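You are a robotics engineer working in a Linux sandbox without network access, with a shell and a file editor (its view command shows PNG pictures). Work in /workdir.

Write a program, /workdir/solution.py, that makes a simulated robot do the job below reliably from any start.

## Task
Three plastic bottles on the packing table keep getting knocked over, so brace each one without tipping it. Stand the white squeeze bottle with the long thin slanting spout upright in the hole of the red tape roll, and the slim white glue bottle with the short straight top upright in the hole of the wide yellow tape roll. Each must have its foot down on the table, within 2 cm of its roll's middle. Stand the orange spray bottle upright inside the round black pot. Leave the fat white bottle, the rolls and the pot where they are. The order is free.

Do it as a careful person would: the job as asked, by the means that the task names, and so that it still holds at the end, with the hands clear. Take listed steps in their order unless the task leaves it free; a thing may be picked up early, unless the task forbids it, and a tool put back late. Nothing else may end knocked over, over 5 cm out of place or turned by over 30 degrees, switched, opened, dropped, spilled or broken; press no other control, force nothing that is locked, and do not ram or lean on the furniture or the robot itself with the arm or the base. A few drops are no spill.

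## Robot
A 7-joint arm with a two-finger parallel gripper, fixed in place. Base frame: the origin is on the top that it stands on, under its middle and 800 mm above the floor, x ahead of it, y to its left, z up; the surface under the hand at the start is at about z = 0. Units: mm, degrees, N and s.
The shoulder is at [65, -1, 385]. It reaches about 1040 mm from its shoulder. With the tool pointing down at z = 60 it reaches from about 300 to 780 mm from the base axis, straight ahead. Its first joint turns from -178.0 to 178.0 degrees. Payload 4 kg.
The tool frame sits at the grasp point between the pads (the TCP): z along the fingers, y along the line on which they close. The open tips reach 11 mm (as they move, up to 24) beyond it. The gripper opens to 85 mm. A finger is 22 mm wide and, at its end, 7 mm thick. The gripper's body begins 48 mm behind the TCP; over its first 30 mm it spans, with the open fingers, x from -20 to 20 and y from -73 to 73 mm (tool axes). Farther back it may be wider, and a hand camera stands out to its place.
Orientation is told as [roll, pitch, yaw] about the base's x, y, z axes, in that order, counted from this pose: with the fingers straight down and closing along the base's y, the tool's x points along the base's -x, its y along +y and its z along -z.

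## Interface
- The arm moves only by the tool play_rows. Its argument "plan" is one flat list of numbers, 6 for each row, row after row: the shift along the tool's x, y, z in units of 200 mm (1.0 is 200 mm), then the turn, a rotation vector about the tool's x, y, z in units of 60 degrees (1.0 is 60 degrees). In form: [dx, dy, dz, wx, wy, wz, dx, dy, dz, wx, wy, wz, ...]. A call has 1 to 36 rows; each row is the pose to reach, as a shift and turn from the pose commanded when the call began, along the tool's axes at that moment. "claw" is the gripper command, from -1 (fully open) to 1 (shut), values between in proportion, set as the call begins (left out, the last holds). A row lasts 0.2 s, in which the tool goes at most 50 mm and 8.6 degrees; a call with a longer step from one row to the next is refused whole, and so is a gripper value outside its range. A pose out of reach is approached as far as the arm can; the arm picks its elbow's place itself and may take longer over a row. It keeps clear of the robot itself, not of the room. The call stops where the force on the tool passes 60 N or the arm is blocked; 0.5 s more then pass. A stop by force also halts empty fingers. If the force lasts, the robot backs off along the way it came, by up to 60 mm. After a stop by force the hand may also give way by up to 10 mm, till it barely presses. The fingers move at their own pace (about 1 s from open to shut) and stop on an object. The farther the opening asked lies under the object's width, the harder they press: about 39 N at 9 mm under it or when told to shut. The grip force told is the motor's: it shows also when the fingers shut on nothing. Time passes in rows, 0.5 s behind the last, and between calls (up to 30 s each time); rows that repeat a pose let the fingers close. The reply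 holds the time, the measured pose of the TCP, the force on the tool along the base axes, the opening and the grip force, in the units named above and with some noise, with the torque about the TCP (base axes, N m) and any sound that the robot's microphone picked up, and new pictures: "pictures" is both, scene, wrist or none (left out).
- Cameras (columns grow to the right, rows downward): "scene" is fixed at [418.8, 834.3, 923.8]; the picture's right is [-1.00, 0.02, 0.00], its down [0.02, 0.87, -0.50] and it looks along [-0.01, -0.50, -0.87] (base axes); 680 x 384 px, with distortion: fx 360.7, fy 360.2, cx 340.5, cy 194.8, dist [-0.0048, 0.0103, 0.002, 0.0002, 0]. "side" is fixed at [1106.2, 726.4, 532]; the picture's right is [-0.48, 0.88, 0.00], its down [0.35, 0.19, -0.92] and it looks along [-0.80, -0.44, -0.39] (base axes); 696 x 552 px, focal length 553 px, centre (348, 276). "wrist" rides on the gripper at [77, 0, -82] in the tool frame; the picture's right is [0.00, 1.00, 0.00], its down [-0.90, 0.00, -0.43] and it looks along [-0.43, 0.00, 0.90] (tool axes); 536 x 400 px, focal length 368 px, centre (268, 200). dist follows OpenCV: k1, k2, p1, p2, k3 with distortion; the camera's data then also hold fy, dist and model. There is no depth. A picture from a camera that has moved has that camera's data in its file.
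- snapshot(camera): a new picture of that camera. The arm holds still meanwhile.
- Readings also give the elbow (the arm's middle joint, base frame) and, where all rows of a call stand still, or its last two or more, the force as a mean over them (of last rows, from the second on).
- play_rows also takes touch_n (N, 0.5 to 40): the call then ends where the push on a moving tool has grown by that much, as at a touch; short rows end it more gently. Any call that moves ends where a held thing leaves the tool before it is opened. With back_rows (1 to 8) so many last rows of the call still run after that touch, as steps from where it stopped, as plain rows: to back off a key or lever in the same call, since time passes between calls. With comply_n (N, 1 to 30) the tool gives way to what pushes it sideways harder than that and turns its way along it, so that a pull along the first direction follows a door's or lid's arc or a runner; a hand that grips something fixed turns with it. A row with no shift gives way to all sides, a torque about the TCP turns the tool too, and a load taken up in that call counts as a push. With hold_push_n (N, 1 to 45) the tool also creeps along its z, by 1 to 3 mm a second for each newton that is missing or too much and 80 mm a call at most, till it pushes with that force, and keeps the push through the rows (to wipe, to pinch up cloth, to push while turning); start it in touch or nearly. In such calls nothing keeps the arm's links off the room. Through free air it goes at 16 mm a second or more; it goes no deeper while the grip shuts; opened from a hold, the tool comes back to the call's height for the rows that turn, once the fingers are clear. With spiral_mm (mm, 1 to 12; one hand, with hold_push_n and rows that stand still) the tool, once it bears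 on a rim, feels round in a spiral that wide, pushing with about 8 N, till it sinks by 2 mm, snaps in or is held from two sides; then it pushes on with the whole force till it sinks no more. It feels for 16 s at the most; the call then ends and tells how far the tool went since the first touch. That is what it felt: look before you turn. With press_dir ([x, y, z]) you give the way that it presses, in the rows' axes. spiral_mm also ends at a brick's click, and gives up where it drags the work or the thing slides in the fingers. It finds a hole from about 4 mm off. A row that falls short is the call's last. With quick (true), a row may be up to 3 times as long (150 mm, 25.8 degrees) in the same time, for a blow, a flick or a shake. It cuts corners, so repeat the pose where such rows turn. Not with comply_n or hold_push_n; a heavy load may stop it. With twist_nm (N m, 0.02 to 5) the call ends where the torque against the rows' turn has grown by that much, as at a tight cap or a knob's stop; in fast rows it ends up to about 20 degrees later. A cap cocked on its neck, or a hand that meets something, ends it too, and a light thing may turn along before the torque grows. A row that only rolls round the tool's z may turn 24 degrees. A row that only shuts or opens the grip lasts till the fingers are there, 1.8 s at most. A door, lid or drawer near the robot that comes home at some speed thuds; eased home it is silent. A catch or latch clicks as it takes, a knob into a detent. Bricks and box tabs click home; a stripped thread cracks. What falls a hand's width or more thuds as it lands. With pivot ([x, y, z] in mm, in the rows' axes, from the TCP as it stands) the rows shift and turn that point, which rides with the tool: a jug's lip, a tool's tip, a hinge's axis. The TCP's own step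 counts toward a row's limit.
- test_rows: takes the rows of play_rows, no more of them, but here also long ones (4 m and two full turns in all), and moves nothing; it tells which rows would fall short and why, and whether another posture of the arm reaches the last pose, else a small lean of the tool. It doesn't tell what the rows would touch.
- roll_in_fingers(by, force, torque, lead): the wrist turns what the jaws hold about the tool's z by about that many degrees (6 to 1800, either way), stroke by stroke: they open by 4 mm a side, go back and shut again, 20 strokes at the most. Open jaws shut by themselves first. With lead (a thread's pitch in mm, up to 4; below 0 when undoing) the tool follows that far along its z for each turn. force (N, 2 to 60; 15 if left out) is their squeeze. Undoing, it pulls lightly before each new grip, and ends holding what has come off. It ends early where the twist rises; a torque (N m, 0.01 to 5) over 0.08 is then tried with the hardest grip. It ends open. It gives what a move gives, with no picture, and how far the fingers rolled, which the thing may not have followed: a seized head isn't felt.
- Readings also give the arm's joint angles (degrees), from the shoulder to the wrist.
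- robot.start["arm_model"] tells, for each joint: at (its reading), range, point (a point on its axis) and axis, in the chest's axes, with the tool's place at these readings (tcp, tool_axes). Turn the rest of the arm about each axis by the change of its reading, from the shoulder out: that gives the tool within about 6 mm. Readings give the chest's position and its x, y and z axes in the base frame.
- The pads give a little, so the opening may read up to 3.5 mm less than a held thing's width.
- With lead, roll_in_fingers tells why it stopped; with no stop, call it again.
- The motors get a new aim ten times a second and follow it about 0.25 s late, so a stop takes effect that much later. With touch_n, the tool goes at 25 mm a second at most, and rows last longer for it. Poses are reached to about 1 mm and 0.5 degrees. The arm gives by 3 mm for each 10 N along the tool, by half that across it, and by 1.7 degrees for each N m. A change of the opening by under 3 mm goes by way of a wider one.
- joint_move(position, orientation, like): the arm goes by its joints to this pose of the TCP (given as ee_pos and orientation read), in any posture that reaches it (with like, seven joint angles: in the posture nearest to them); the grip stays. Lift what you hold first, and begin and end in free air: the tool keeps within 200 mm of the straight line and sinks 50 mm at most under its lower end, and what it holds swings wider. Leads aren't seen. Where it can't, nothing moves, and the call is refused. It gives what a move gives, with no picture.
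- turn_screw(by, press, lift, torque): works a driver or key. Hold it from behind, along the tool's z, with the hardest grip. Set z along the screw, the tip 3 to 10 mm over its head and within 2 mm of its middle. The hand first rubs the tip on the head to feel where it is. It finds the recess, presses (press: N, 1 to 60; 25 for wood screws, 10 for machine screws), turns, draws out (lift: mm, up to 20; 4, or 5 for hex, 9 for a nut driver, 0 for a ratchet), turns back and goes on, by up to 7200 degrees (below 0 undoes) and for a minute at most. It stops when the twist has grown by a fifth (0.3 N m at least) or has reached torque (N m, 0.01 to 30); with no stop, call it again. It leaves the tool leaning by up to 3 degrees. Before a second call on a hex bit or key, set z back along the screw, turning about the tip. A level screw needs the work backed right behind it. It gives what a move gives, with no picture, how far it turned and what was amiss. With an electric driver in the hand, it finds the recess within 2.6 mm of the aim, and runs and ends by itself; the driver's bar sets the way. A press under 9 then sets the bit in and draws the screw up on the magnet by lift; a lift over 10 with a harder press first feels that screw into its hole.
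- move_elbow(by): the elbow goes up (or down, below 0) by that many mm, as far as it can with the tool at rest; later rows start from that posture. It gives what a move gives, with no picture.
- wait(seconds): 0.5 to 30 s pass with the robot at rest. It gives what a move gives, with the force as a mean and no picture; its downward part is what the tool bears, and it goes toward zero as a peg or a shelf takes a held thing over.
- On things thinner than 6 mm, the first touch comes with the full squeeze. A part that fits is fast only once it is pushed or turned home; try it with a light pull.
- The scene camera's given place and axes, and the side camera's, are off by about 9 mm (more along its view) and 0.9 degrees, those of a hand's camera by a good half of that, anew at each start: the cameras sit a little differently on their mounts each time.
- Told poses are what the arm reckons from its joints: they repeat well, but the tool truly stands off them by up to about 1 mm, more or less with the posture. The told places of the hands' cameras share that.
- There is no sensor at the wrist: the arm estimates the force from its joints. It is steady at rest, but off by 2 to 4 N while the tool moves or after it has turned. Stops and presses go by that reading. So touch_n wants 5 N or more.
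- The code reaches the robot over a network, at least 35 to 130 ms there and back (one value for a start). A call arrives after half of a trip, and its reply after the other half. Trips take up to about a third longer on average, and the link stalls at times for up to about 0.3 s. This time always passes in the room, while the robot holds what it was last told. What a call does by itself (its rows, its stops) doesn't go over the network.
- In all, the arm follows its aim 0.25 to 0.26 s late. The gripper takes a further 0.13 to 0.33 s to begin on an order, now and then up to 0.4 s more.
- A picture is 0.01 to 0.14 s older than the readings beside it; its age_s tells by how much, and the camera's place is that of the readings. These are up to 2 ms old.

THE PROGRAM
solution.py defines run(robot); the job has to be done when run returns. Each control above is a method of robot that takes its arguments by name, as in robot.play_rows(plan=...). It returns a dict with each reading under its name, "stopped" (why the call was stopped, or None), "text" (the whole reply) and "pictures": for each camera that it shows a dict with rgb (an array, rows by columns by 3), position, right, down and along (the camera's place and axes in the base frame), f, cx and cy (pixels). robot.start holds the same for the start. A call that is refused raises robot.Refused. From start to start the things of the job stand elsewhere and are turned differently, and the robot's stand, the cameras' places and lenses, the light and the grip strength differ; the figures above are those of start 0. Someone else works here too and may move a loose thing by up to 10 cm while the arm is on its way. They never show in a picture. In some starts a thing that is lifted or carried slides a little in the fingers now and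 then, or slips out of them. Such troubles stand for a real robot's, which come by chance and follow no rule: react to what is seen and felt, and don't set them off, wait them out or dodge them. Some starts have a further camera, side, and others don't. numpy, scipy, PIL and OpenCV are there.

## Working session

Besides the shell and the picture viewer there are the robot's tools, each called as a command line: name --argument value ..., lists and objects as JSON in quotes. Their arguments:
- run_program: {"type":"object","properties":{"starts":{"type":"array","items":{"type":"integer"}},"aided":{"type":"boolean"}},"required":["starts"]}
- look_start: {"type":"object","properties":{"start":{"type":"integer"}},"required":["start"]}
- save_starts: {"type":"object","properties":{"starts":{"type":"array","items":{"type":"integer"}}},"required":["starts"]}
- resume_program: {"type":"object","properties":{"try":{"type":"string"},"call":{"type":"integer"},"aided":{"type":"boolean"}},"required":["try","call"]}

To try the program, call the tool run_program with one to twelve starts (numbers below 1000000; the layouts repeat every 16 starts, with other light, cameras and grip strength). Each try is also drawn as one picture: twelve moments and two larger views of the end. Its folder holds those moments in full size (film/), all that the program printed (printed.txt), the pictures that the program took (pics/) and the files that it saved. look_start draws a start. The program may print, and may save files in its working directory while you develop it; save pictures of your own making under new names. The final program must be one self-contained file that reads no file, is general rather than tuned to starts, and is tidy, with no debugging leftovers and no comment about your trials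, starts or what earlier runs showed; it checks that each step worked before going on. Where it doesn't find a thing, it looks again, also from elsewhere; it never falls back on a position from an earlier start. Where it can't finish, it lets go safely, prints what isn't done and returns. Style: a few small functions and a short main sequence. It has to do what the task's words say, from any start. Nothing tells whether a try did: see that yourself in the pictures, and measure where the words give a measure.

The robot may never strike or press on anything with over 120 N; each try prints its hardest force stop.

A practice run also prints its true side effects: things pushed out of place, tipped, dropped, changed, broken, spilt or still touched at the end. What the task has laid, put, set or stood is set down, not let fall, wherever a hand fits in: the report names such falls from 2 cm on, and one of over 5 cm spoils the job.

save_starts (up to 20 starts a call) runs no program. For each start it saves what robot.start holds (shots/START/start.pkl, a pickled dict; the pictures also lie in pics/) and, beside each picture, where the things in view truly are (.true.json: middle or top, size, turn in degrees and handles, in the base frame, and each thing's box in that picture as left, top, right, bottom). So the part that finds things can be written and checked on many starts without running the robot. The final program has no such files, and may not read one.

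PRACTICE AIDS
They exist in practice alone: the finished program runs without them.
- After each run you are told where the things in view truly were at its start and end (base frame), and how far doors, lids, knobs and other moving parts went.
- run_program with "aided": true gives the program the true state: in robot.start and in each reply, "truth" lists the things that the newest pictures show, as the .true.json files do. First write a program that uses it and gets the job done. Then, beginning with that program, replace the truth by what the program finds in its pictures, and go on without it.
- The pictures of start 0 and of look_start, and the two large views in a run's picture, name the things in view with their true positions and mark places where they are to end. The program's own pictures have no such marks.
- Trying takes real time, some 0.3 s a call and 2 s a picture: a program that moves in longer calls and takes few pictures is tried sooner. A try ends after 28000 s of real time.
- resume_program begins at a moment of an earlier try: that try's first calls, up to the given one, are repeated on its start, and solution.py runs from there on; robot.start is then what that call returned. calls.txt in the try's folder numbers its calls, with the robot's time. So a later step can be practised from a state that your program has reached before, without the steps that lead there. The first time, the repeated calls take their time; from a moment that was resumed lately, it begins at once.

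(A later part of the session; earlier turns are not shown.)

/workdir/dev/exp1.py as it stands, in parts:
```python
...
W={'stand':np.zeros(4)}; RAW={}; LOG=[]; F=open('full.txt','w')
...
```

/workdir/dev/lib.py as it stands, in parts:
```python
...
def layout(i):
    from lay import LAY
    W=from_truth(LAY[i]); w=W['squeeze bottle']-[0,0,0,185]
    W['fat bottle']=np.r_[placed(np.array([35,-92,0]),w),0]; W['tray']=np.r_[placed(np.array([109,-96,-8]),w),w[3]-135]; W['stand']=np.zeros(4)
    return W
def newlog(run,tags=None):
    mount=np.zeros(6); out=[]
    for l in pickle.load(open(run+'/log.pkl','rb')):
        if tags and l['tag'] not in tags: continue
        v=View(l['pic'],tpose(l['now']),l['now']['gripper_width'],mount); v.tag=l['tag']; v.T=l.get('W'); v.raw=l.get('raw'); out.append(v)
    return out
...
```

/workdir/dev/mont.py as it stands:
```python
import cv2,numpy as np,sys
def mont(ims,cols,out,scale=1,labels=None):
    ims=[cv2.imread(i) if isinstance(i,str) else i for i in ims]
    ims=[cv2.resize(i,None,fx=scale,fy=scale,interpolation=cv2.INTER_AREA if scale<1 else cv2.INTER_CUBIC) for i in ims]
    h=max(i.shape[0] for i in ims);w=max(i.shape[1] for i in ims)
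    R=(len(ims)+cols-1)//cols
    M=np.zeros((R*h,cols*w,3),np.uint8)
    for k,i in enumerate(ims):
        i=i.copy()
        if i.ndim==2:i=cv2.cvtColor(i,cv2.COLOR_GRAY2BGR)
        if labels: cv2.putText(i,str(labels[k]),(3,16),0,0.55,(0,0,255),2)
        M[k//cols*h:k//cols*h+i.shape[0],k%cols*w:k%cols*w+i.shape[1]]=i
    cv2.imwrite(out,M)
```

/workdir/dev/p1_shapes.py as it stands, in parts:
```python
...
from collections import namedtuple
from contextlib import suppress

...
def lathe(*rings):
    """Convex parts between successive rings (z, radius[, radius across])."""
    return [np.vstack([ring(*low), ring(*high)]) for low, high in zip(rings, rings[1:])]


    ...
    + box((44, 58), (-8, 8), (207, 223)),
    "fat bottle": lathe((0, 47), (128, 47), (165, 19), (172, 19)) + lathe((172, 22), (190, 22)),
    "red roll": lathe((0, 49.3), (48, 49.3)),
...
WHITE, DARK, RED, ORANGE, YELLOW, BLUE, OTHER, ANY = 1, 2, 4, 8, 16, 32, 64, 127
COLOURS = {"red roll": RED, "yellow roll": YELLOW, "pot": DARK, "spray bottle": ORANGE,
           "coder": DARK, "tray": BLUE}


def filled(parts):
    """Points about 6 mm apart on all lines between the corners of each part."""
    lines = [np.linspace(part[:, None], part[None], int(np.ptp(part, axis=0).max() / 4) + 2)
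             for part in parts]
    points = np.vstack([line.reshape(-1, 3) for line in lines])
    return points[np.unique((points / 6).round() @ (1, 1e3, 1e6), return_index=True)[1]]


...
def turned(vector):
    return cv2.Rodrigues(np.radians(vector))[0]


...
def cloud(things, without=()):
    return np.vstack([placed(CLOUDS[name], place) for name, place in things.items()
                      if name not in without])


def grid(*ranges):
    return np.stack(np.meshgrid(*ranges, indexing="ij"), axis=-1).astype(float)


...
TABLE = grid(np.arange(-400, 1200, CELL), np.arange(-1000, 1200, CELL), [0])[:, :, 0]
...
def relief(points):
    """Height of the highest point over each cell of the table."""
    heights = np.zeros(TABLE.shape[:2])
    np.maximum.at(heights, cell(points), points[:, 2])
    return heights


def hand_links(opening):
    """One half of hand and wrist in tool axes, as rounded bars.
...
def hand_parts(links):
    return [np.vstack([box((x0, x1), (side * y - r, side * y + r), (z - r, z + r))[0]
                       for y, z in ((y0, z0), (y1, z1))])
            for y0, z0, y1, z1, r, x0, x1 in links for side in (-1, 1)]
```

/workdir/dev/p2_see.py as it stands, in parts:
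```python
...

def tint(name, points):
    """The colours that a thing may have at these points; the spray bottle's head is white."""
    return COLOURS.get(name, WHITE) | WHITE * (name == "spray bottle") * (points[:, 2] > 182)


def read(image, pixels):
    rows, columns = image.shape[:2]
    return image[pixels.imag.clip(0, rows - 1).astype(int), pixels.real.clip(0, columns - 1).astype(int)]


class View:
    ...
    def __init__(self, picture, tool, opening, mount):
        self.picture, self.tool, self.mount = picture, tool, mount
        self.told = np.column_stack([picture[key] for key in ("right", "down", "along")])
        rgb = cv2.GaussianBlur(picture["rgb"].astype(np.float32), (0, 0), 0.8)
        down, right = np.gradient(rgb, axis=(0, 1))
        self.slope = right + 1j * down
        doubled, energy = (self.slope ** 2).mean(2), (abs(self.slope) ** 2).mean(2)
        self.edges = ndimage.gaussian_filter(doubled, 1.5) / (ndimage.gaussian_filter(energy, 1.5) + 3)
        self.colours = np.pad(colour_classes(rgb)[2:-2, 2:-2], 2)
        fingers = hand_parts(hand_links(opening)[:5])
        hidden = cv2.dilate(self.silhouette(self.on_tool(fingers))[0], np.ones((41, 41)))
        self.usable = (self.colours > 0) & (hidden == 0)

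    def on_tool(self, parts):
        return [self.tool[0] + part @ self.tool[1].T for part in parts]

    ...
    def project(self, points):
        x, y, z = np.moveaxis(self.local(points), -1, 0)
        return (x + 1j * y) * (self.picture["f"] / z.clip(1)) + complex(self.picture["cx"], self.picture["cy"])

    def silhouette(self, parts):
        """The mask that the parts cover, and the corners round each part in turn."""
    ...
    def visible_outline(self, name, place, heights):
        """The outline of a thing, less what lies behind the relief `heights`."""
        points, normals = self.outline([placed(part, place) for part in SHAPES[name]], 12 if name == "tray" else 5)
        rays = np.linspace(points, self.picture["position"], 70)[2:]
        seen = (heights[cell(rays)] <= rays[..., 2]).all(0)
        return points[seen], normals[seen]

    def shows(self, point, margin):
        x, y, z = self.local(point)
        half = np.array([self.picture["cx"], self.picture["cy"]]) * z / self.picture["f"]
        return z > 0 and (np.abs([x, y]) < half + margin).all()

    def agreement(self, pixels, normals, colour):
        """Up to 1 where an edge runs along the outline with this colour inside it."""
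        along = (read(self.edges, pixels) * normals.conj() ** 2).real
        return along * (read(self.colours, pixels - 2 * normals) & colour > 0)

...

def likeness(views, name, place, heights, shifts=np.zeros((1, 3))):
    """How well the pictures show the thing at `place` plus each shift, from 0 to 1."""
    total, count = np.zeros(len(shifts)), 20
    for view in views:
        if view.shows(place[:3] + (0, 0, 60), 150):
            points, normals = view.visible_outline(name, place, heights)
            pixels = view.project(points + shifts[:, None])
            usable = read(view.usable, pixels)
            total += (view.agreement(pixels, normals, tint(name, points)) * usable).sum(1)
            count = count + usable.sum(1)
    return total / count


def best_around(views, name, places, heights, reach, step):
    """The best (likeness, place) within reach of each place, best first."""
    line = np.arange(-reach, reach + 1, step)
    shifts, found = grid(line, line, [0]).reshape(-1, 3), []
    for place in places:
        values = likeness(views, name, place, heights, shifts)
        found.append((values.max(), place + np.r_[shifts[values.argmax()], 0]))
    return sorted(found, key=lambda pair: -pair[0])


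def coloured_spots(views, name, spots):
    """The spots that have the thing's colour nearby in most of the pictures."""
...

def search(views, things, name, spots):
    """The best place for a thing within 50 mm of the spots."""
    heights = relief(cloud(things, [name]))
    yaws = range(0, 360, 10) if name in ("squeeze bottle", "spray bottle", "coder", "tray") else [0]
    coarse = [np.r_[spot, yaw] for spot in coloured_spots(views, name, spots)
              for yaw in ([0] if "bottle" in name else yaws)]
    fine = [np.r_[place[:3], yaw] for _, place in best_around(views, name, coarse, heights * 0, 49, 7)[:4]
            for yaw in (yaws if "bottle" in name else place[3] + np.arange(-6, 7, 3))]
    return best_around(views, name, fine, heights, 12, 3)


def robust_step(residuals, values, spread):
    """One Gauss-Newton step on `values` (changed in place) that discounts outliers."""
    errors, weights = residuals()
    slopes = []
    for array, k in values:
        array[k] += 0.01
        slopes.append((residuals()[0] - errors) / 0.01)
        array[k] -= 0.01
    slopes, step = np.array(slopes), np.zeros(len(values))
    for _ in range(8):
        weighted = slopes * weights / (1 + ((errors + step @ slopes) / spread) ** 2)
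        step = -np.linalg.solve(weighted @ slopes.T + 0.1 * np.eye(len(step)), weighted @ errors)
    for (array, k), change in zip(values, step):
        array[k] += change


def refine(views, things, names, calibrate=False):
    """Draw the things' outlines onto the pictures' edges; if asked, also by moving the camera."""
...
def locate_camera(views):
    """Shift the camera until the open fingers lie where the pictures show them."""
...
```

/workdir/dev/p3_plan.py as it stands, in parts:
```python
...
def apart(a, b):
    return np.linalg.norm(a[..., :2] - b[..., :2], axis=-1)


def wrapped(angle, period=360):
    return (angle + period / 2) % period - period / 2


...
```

View /workdir/v/t3.png

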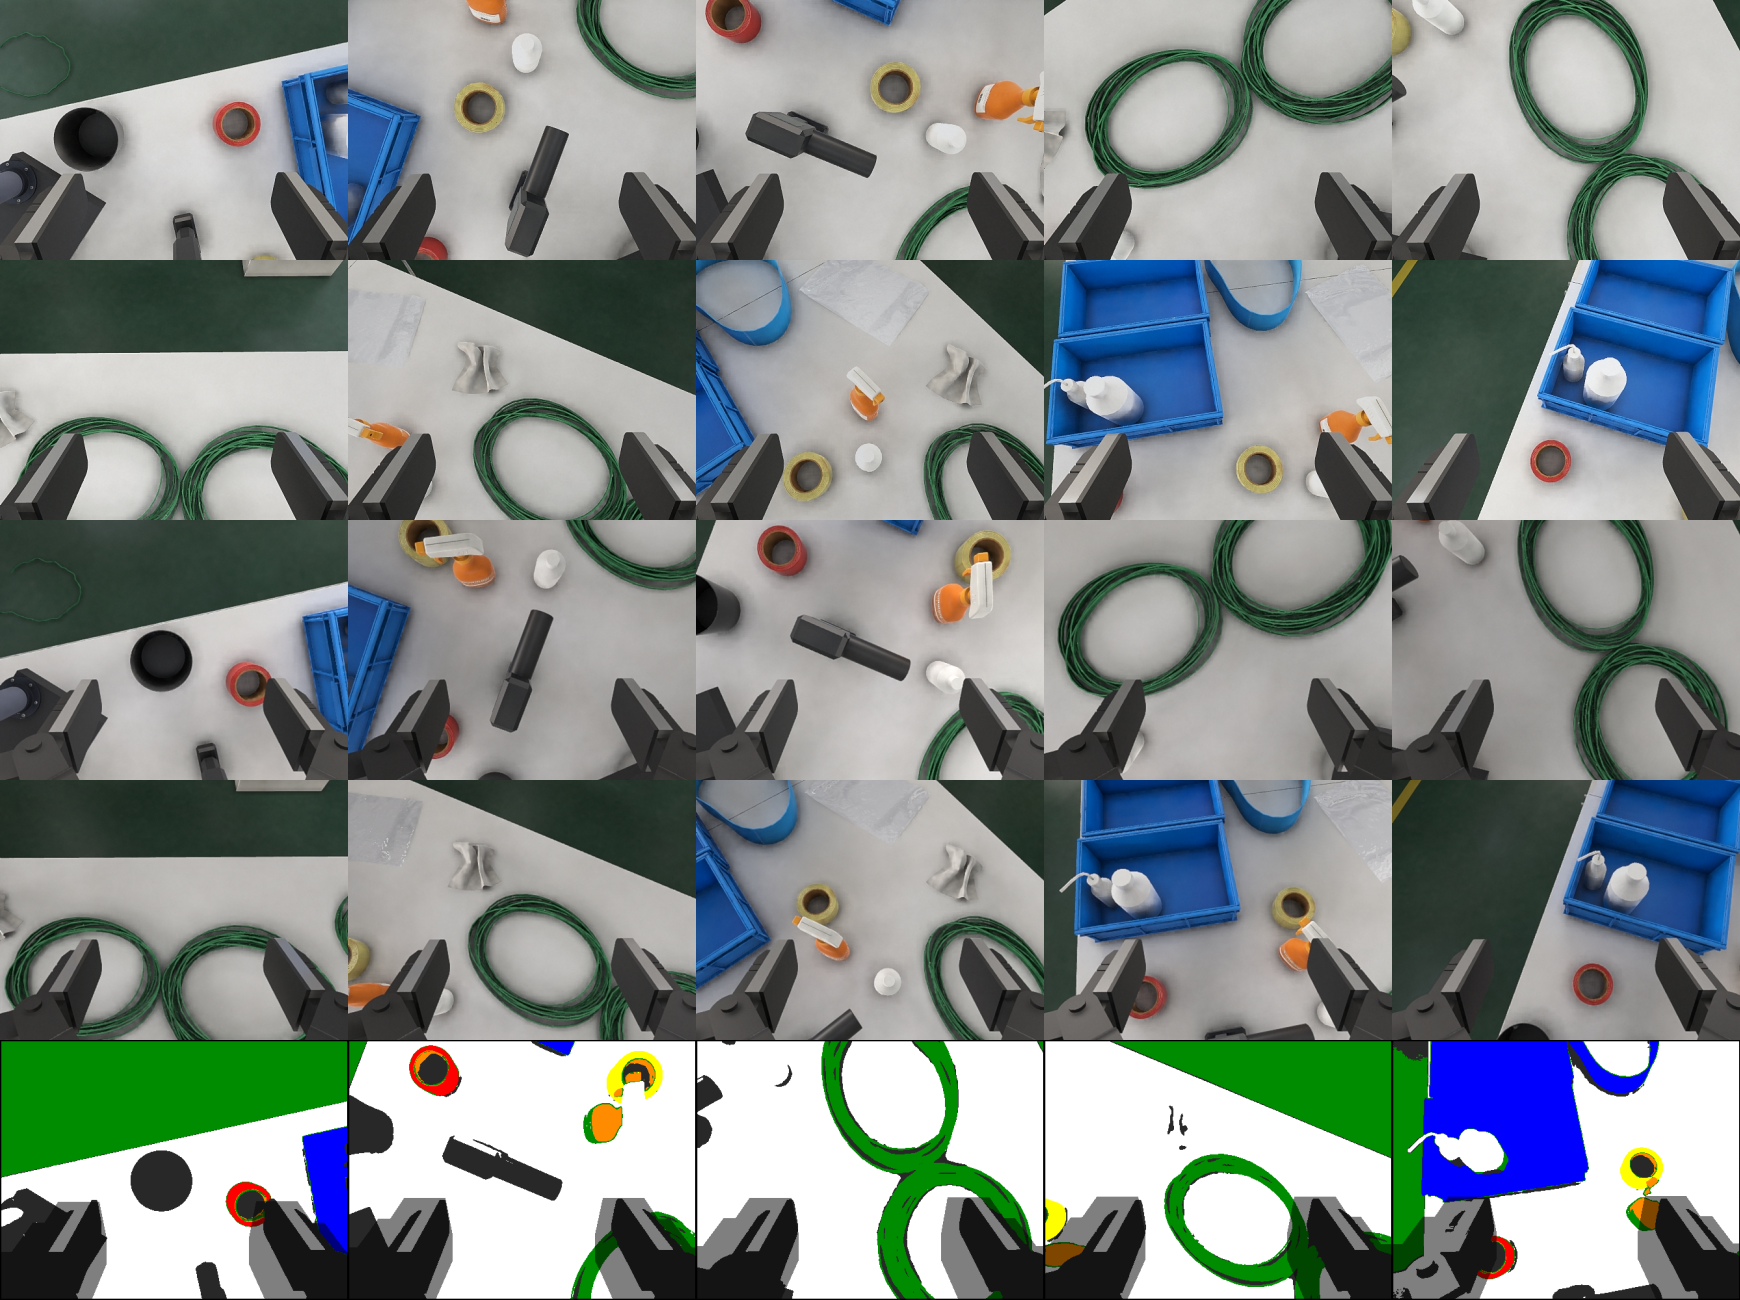

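```bash
cd /workdir/dev; python3 - <<'E'
s=open('p2_see.py').read()
s=s.replace('self.picture, self.tool, self.mount = picture, tool, mount','self.picture, self.tool, self.opening, self.mount = picture, tool, opening, mount')
a=s.index('        fingers = hand_parts'); b=s.index('    def on_tool')
s=s[:a]+'''
    @cached_property
    def usable(self):
        """The pixels that the fingers do not hide."""
        fingers = self.silhouette(self.on_tool(hand_parts(hand_links(self.opening)[:5])))[0]
        return (self.colours > 0) & (cv2.dilate(fingers, np.ones((9, 9))) == 0)

'''+s[b:]
s=s.replace('np.zeros(len(shifts)), 20','np.zeros(len(shifts)), 80')
open('p2_see.py','w').write(s)
E
sed -i 's/^from contextlib import suppress/from contextlib import suppress\nfrom functools import cached_property/' p1_shapes.py
cat > t9.py <<'E'
from lib import *
M={int(k.split('start')[1].split('/')[0]):v for k,v in pickle.load(open('mounts.pkl','rb')).items()}
SP=TABLE[::10,::10].reshape(-1,3); r=np.hypot(SP[:,0]-60,SP[:,1]); SP=SP[(r>200)&(r<1020)]
for run in sorted(glob.glob('../runs/009*'))[int(sys.argv[1])::2]:
    k=int(run.split('start')[1]); S=newlog(run,['survey']); T=layout(k); t=time.time()
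    locate_camera(S); W={'stand':np.zeros(4)}; sc={}
    for n in ['red roll','yellow roll','pot','spray bottle','cal','fat bottle','tray','coder','squeeze bottle','glue bottle','cal']:
        if n=='cal': refine(S,W,[n for n in W if n not in('stand','tray','coder')],True); continue
        sp=SP+[0,0,8*(n in('fat bottle','squeeze bottle'))]
        if n=='tray': sp=grid(*[(-100,0,100)]*2,[-8]).reshape(-1,3)+W['fat bottle'][:3]
        f=search(S,W,n,sp); 
        if not f: continue
        W[n]=f[0][1]; sc[n]=(f[0][0],max([a for a,p in f if np.linalg.norm((p-W[n])[:2])>40]+[0]))
    print(k,len(S),'%.0fs'%(time.time()-t),(S[0].mount-M.get(k,0)).round(1),'\n  ',' '.join('%s %.0f/%.0f e%.1f%s|'%(n[:3],100*sc[n][0],100*sc[n][1],np.linalg.norm((W[n]-T[n])[:2]),' y%.0f'%((W[n][3]-T[n][3]+180)%360-180) if n[:2] in('sq','sp','co','tr') else '') if n in T else '%s %s|'%(n,W[n].round()) for n in sc))
E
export OMP_NUM_THREADS=1 OPENBLAS_NUM_THREADS=1; python3 t9.py 0 > /tmp/a & python3 t9.py 1 > /tmp/b; wait; cat /tmp/a /tmp/b
```

```text
0 10 50s [-0.2 -0.3 -0.4 -0.2 -0.  -0. ] 
   red 67/8 e2.3| yel 68/5 e1.9| pot 49/19 e2.0| spr 36/12 e0.7 y0| fat 44/42 e1.4| tra 59/0 e3.9 y-1| cod 45/14 e5.0 y1| squ 50/46 e556.5 y4| glu 55/41 e0.1|
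11 10 76s [-6.   5.6 -7.4 -0.6  0.4  0.4] 
   red roll [359. 449.   0.  -5.]| yel 43/5 e3.4| pot [151. 392.   0.  -1.]| spr 17/11 e17.4 y26| fat 43/31 e0.5| tra 60/0 e5.2 y179| cod 48/0 e4.5 y1| squ 61/36 e669.4 y-65| glu 66/30 e1.9|
14 10 62s [ 1.5  2.2 -0.8  0.1 -0.1 -0. ] 
   red 72/6 e1.6| yel 60/7 e2.0| pot 69/21 e1.1| spr 37/19 e2.5 y-0| fat 47/40 e1.3| tra 63/0 e3.7 y0| cod 46/31 e2.2 y0| squ 48/45 e2.1 y-1| glu 59/36 e2.1|
3 10 75s [ 1.5  0.1  1.9 -0.  -0.1 -0.1] 
   red 64/6 e1.1| yel 59/0 e0.7| pot 61/19 e0.5| spr 40/7 e0.4 y0| fat 42/31 e0.7| tra 57/0 e6.0 y-1| cod 52/0 e2.2 y1| squ 46/37 e767.0 y16| glu 49/25 e1.1|
5 10 69s [-0.6 -0.4 -0.2  0.3 -0.1 -0.1] 
   red 71/8 e3.8| yel 69/0 e4.2| pot 61/19 e3.0| spr 47/10 e5.3 y-0| fat 48/36 e6.1| tra 62/0 e10.7 y1| cod 53/28 e3.6 y1| squ 52/39 e713.7 y40| glu 57/34 e5.8|
8 10 73s [-0.1 -0.2 -0.7 -0.1 -0.  -0. ] 
   red 60/3 e2.1| yel 55/6 e1.3| pot 58/20 e1.9| spr 40/10 e1.0 y0| fat 42/36 e0.5| tra 61/0 e2.4 y-1| cod 53/26 e1.4 y1| squ 52/34 e618.2 y73| glu 60/32 e0.9|
1 10 77s [ 1.   0.2  0.2 -0.1 -0.2 -0. ] 
   red 63/5 e1.4| yel 63/7 e1.5| pot 64/20 e0.9| spr 47/17 e1.0 y-1| fat 48/31 e0.8| tra 53/0 e3.9 y-1| cod 61/41 e1.4 y1| squ 49/22 e789.8 y37| glu 54/20 e0.7|
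12 10 54s [ 1.   0.3 -0.4  0.1 -0.1 -0. ] 
   red 59/0 e0.8| yel 58/8 e0.4| pot 67/21 e0.4| spr 44/13 e0.5 y0| fat 39/38 e1.2| tra 64/0 e5.2 y-1| cod 50/12 e5.8 y1| squ 52/35 e533.7 y-14| glu 58/34 e1.3|
2 10 100s [-0.1 -2.   0.3 -0.4 -0.1 -0. ] 
   red 67/0 e2.3| yel 62/0 e3.1| pot 71/0 e2.1| spr 47/8 e3.3 y1| fat 41/25 e2.1| tra 57/0 e4.3 y1| cod 57/0 e2.2 y1| squ 59/33 e621.0 y-48| glu 60/22 e2.2|
4 10 63s [-1.5  1.2 -0.4  0.1  0.3  0. ] 
   red 67/9 e2.3| yel 65/5 e2.0| pot 38/20 e3.7| spr 41/11 e2.1 y1| fat 43/36 e2.3| tra 60/0 e6.0 y-1| cod 48/0 e0.0 y1| squ 55/33 e419.4 y37| glu 58/33 e2.9|
7 10 60s [-3.7  3.8  7.   0.1  0.1  0.3] 
   red 68/5 e0.6| yel 66/0 e2.0| pot [ 19. 318.   0.   8.]| spr 41/7 e3.4 y1| fat 46/31 e1.7| tra 62/0 e4.5 y1| cod 48/14 e3.2 y1| squ 67/40 e639.4 y-38| glu 68/37 e2.7|
9 10 69s [ 0.8 -0.5  1.3 -0.  -0.2 -0. ] 
   red 57/7 e1.0| yel 54/5 e1.6| pot 62/19 e0.4| spr 39/0 e1.7 y0| fat 40/38 e0.8| tra 63/0 e6.0 y179| cod 48/13 e5.8 y1| squ 57/0 e609.3 y-44| glu 59/30 e1.0|
```

```bash
cd /workdir/dev; python3 - <<'E'
s=open('p2_see.py').read()
a=s.index('def tint'); b=s.index('def read(')
s=s[:a]+'''def tint(name, points):
    """The colours that a thing may have at these points."""
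    return np.where(points[:, 2] > TOPS.get(name, np.inf), ANY, COLOURS.get(name, WHITE))


'''+s[b:]
a=s.index('def likeness'); b=s.index('def best_around')
s=s[:a]+'''def likeness(views, name, place, heights, shifts=np.zeros((1, 3))):
    """How well the pictures show the thing at `place` plus each shift, from 0 to 1."""
    total, count = np.zeros((len(shifts), 2)), np.array([60, 20])
    for view in views:
        if view.shows(place[:3] + (0, 0, 60), 150):
            points, normals = view.visible_outline(name, place, heights)
            pixels = view.project(points + shifts[:, None])
            usable = read(view.usable, pixels)
            body_or_top = np.eye(2)[1 * (points[:, 2] > TOPS.get(name, np.inf))]
            total += view.agreement(pixels, normals, tint(name, points)) * usable @ body_or_top
            count = count + usable @ body_or_top
    body, top = (total / count).clip(0).T
    return np.sqrt(body * top) if name in TOPS else body


'''+s[b:]
a=s.index('def search'); b=s.index('def robust_step')
s=s[:a]+'''def search(views, things, name, spots):
    """Likely (likeness, place) pairs for a thing within 50 mm of the spots, best first."""
    heights = relief(cloud(things, [name]))
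    yaws = np.arange(0, 360, 12) if name in (*TOPS, "coder", "tray") else [0]
    rough = ROUGH.get(name, name)
    coarse = [np.r_[spot, yaw] for spot in coloured_spots(views, name, spots) for yaw in (yaws if rough == name else [0])]
    found = []
    for _, place in best_around(views, rough, coarse, heights * 0, 49, 7)[:6]:
        turns = yaws if rough != name else place[3] + np.array([0, -4, 4])[:len(yaws)]
        found.append(best_around(views, name, [np.r_[place[:3], yaw] for yaw in turns], heights, 15, 3)[0])
    return sorted(found, key=lambda pair: -pair[0])


'''+s[b:]
open('p2_see.py','w').write(s)
s=open('p1_shapes.py').read()
s=s.replace('''

def filled''','''# Above these heights lies the part that tells a bottle from others and shows how it is turned.
TOPS = {"squeeze bottle": 140, "spray bottle": 183}
# Round stand-ins, for a first search that need not try every turn.
ROUGH = {"squeeze bottle": "squeeze body", "spray bottle": "spray body"}


def filled''').replace('''    "fat bottle":''','''    "squeeze body": lathe((0, 28), (84, 28), (108, 15), (130, 16)),
    "spray body": lathe((0, 33), (80, 33), (140, 14), (180, 16)),
    "fat bottle":''').replace('''"coder": DARK,''','''"spray body": ORANGE, "coder": DARK,''')
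open('p1_shapes.py','w').write(s)
E
cat > t13.py <<'E'
from lib import *
import itertools
for run in sorted(glob.glob('../runs/009*'))[int(sys.argv[1])::2]:
    k=int(run.split('start')[1]); V=newlog(run); S=[v for v in V if v.tag=='survey']; T=layout(k)
    if len(V)==len(S): continue
    locate_camera(S); W={n:p.copy() for n,p in T.items()}; C=list(itertools.takewhile(lambda v:'pre' not in v.tag,V))
    for _ in (0,1): refine(C,W,[n for n in W if n not in('stand','tray','coder')],True)
    print(k,'cal',[round(float(apart(W[n],T[n])),1) for n in W]); o=''
    for tag,g in itertools.groupby(V,lambda v:v.tag):
        g=list(g); n,_,kind=tag.rpartition(' ')
        if kind not in('look','pre','back'): continue
        TT=dict(T,**g[-1].T); TT['tray']=T['tray']
        for m in [n]+([x for x in('squeeze bottle','glue bottle','fat bottle') if x!=n] if n[:2] in('sq','gl') and kind=='look' else []):
            W={a:b.copy() for a,b in TT.items() if a!=n}; f=search(g,W,m,TT[n][None,:3]*[1,1,TT[n][2]>0]+[3,-10,0])
            if not f: o+=' %s:none'%m[:2]; continue
            W[m]=f[0][1]; refine(g,W,[m]); v=likeness(g,m,W[m],relief(cloud(W,[m])))[0]
            o+=(' |%s %s%d %.0f>%.0f e%.1f%s'%(n[:2],kind,len(g),100*f[0][0],100*v,apart(W[n],TT[n]),' y%.0f'%wrapped(W[n][3]-TT[n][3]) if n in TOPS else '')) if m==n else ' (%s %.0f)'%(m[:2],100*v)
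    print('  ',o)
E
export OMP_NUM_THREADS=1 OPENBLAS_NUM_THREADS=1; python3 t13.py 0 > /tmp/a & python3 t13.py 1 > /tmp/b; wait; cat /tmp/a /tmp/b
```

```text
0 cal [2.2, 1.1, 1.1, 2.2, 2.0, 0.0, 1.9, 1.6, 0.0, 0.0]
    |re look1 49>50 e1.9 |sq look2 45>45 e2.3 y27 (gl 34) (fa 20) |sq pre1 20>21 e55.1 y127 |sq back1 37>44 e1.1 y-3 |po look1 54>56 e2.1 |sp look2 33>36 e1.5 y-1 |sp pre1 10>8 e62.7 y-96 |sp back1 0>0 e11.6 y12 |ye look2 63>65 e1.6 |gl look2 67>68 e1.1 (sq 23) (fa 24) |gl pre1 56>56 e0.3 |gl back1 48>50 e1.8
3 cal [0.7, 1.1, 0.6, 0.0, 0.8, 1.2, 0.8, 0.9, 0.0, 0.0]
    |re look2 65>64 e0.9 |sq look2 39>44 e0.8 y-1 (gl 26) (fa 17) |sq pre1 20>20 e44.3 y128 |sq back1 33>33 e2.0 y-5 |re look2 64>61 e1.1 |sq look2 55>58 e0.9 y-1 (gl 48) (fa 20) |sq pre1 39>41 e1.9 y-3 |sq back1 35>37 e2.8 y-4 |po look1 56>57 e1.7 |sp look2 45>46 e1.0 y1 |sp pre1 15>14 e48.5 y-166 |sp back1 10>10 e30.6 y100 |po look1 55>56 e2.0 |sp look2 11>10 e31.3 y-97 |ye look2 56>59 e1.4 |gl look2 67>68 e1.1 (sq 30) (fa 22) |gl pre1 52>53 e1.0 |gl back1 11>11 e34.2 |ye look2 56>57 e2.3 |gl look2 26>26 e9.4 (sq 15) (fa 17)
1 cal [2.4, 1.1, 1.5, 0.0, 2.0, 1.8, 1.4, 1.8, 0.0, 0.0]
    |re look2 66>67 e1.5 |sq look2 47>50 e2.2 y-2 (gl 23) (fa 13) |sq pre1 25>23 e35.4 y118 |sq back1 14>0 e46.7 y-30 |re look2 65>66 e1.6 |sq look2 48>53 e1.8 y-1 (gl 28) (fa 16) |sq pre1 24>24 e35.4 y151 |sq back1 38>38 e2.0 y-3 |po look1 57>57 e2.6 |sp look2 46>55 e1.6 y0 |sp pre1 22>25 e1.5 y-0 |sp back1 0>0 e41.3 y-1 |ye look2 63>62 e2.2 |gl look2 69>69 e1.3 (sq 26) (fa 23) |gl pre1 55>55 e0.2 |gl back1 50>50 e2.2
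12 cal [1.0, 1.4, 0.6, 0.2, 0.6, 0.0, 0.5, 1.5, 0.0, 0.0]
    |re look1 50>50 e0.2 |sq look2 46>47 e1.0 y-1 (gl 31) (fa 11) |sq pre1 33>35 e2.5 y0 |sq back1 47>49 e1.5 y-1 |po look2 64>64 e0.1 |sp look2 40>42 e1.0 y-0 |sp pre1 29>32 e0.4 y0 |sp back1 8>5 e15.7 y-30 |ye look2 40>46 e0.0 |gl look2 70>71 e0.9 (sq 27) (fa 25) |gl pre1 53>58 e1.1 |gl back1 47>48 e0.7
2 cal [1.7, 1.8, 2.6, 0.0, 1.8, 2.6, 2.0, 1.7, 0.0, 0.0]
    |re look2 64>64 e1.5 |sq look2 37>36 e1.5 y-7 (gl 23) (fa 14) |sq pre1 20>19 e47.0 y127 |sq back1 28>22 e2.7 y-5 |po look1 52>52 e2.7 |sp look2 42>51 e2.4 y1 |sp pre1 31>32 e0.8 y-5 |sp back1 24>26 e4.2 y-2 |ye look2 57>60 e1.3 |gl look2 68>68 e1.9 (sq 27) (fa 25) |gl pre1 54>56 e2.2 |gl back1 49>49 e1.9
4 cal [1.9, 2.6, 2.1, 2.2, 1.7, 0.0, 2.0, 2.0, 0.0, 0.0]
    |re look1 46>48 e2.6 |sq look2 46>50 e1.5 y1 (gl 33) (fa 20) |sq pre1 18>18 e52.3 y137 |sq back1 46>49 e1.3 y-3 po:none |sp look2 45>46 e1.5 y-0 |sp pre1 22>21 e3.4 y-1 |sp back1 0>0 e25.4 y-173 |ye look2 60>66 e2.2 |gl look2 68>68 e1.6 (sq 36) (fa 25) |gl pre1 59>60 e1.6 |gl back1 50>51 e1.6
9 cal [0.8, 1.2, 1.9, 0.1, 1.2, 0.0, 1.8, 1.1, 0.0, 0.0]
    |re look1 43>45 e1.2 |sq look2 48>47 e0.7 y-1 (gl 27) (fa 16) |sq pre1 28>28 e42.2 y115 |sq back1 27>24 e2.2 y2 |po look2 51>54 e0.5 |sp look2 32>39 e1.5 y1 sp:none |sp back1 0>0 e32.0 y-34 |ye look2 48>50 e1.5 |gl look2 64>64 e0.9 (sq 18) (fa 23) |gl pre1 49>55 e1.7 |gl back1 58>59 e1.6 |ye look2 45>45 e1.3 |gl look2 63>64 e1.4 (sq 22) (fa 21) |gl pre1 53>54 e1.5 |gl back1 48>49 e1.1
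```

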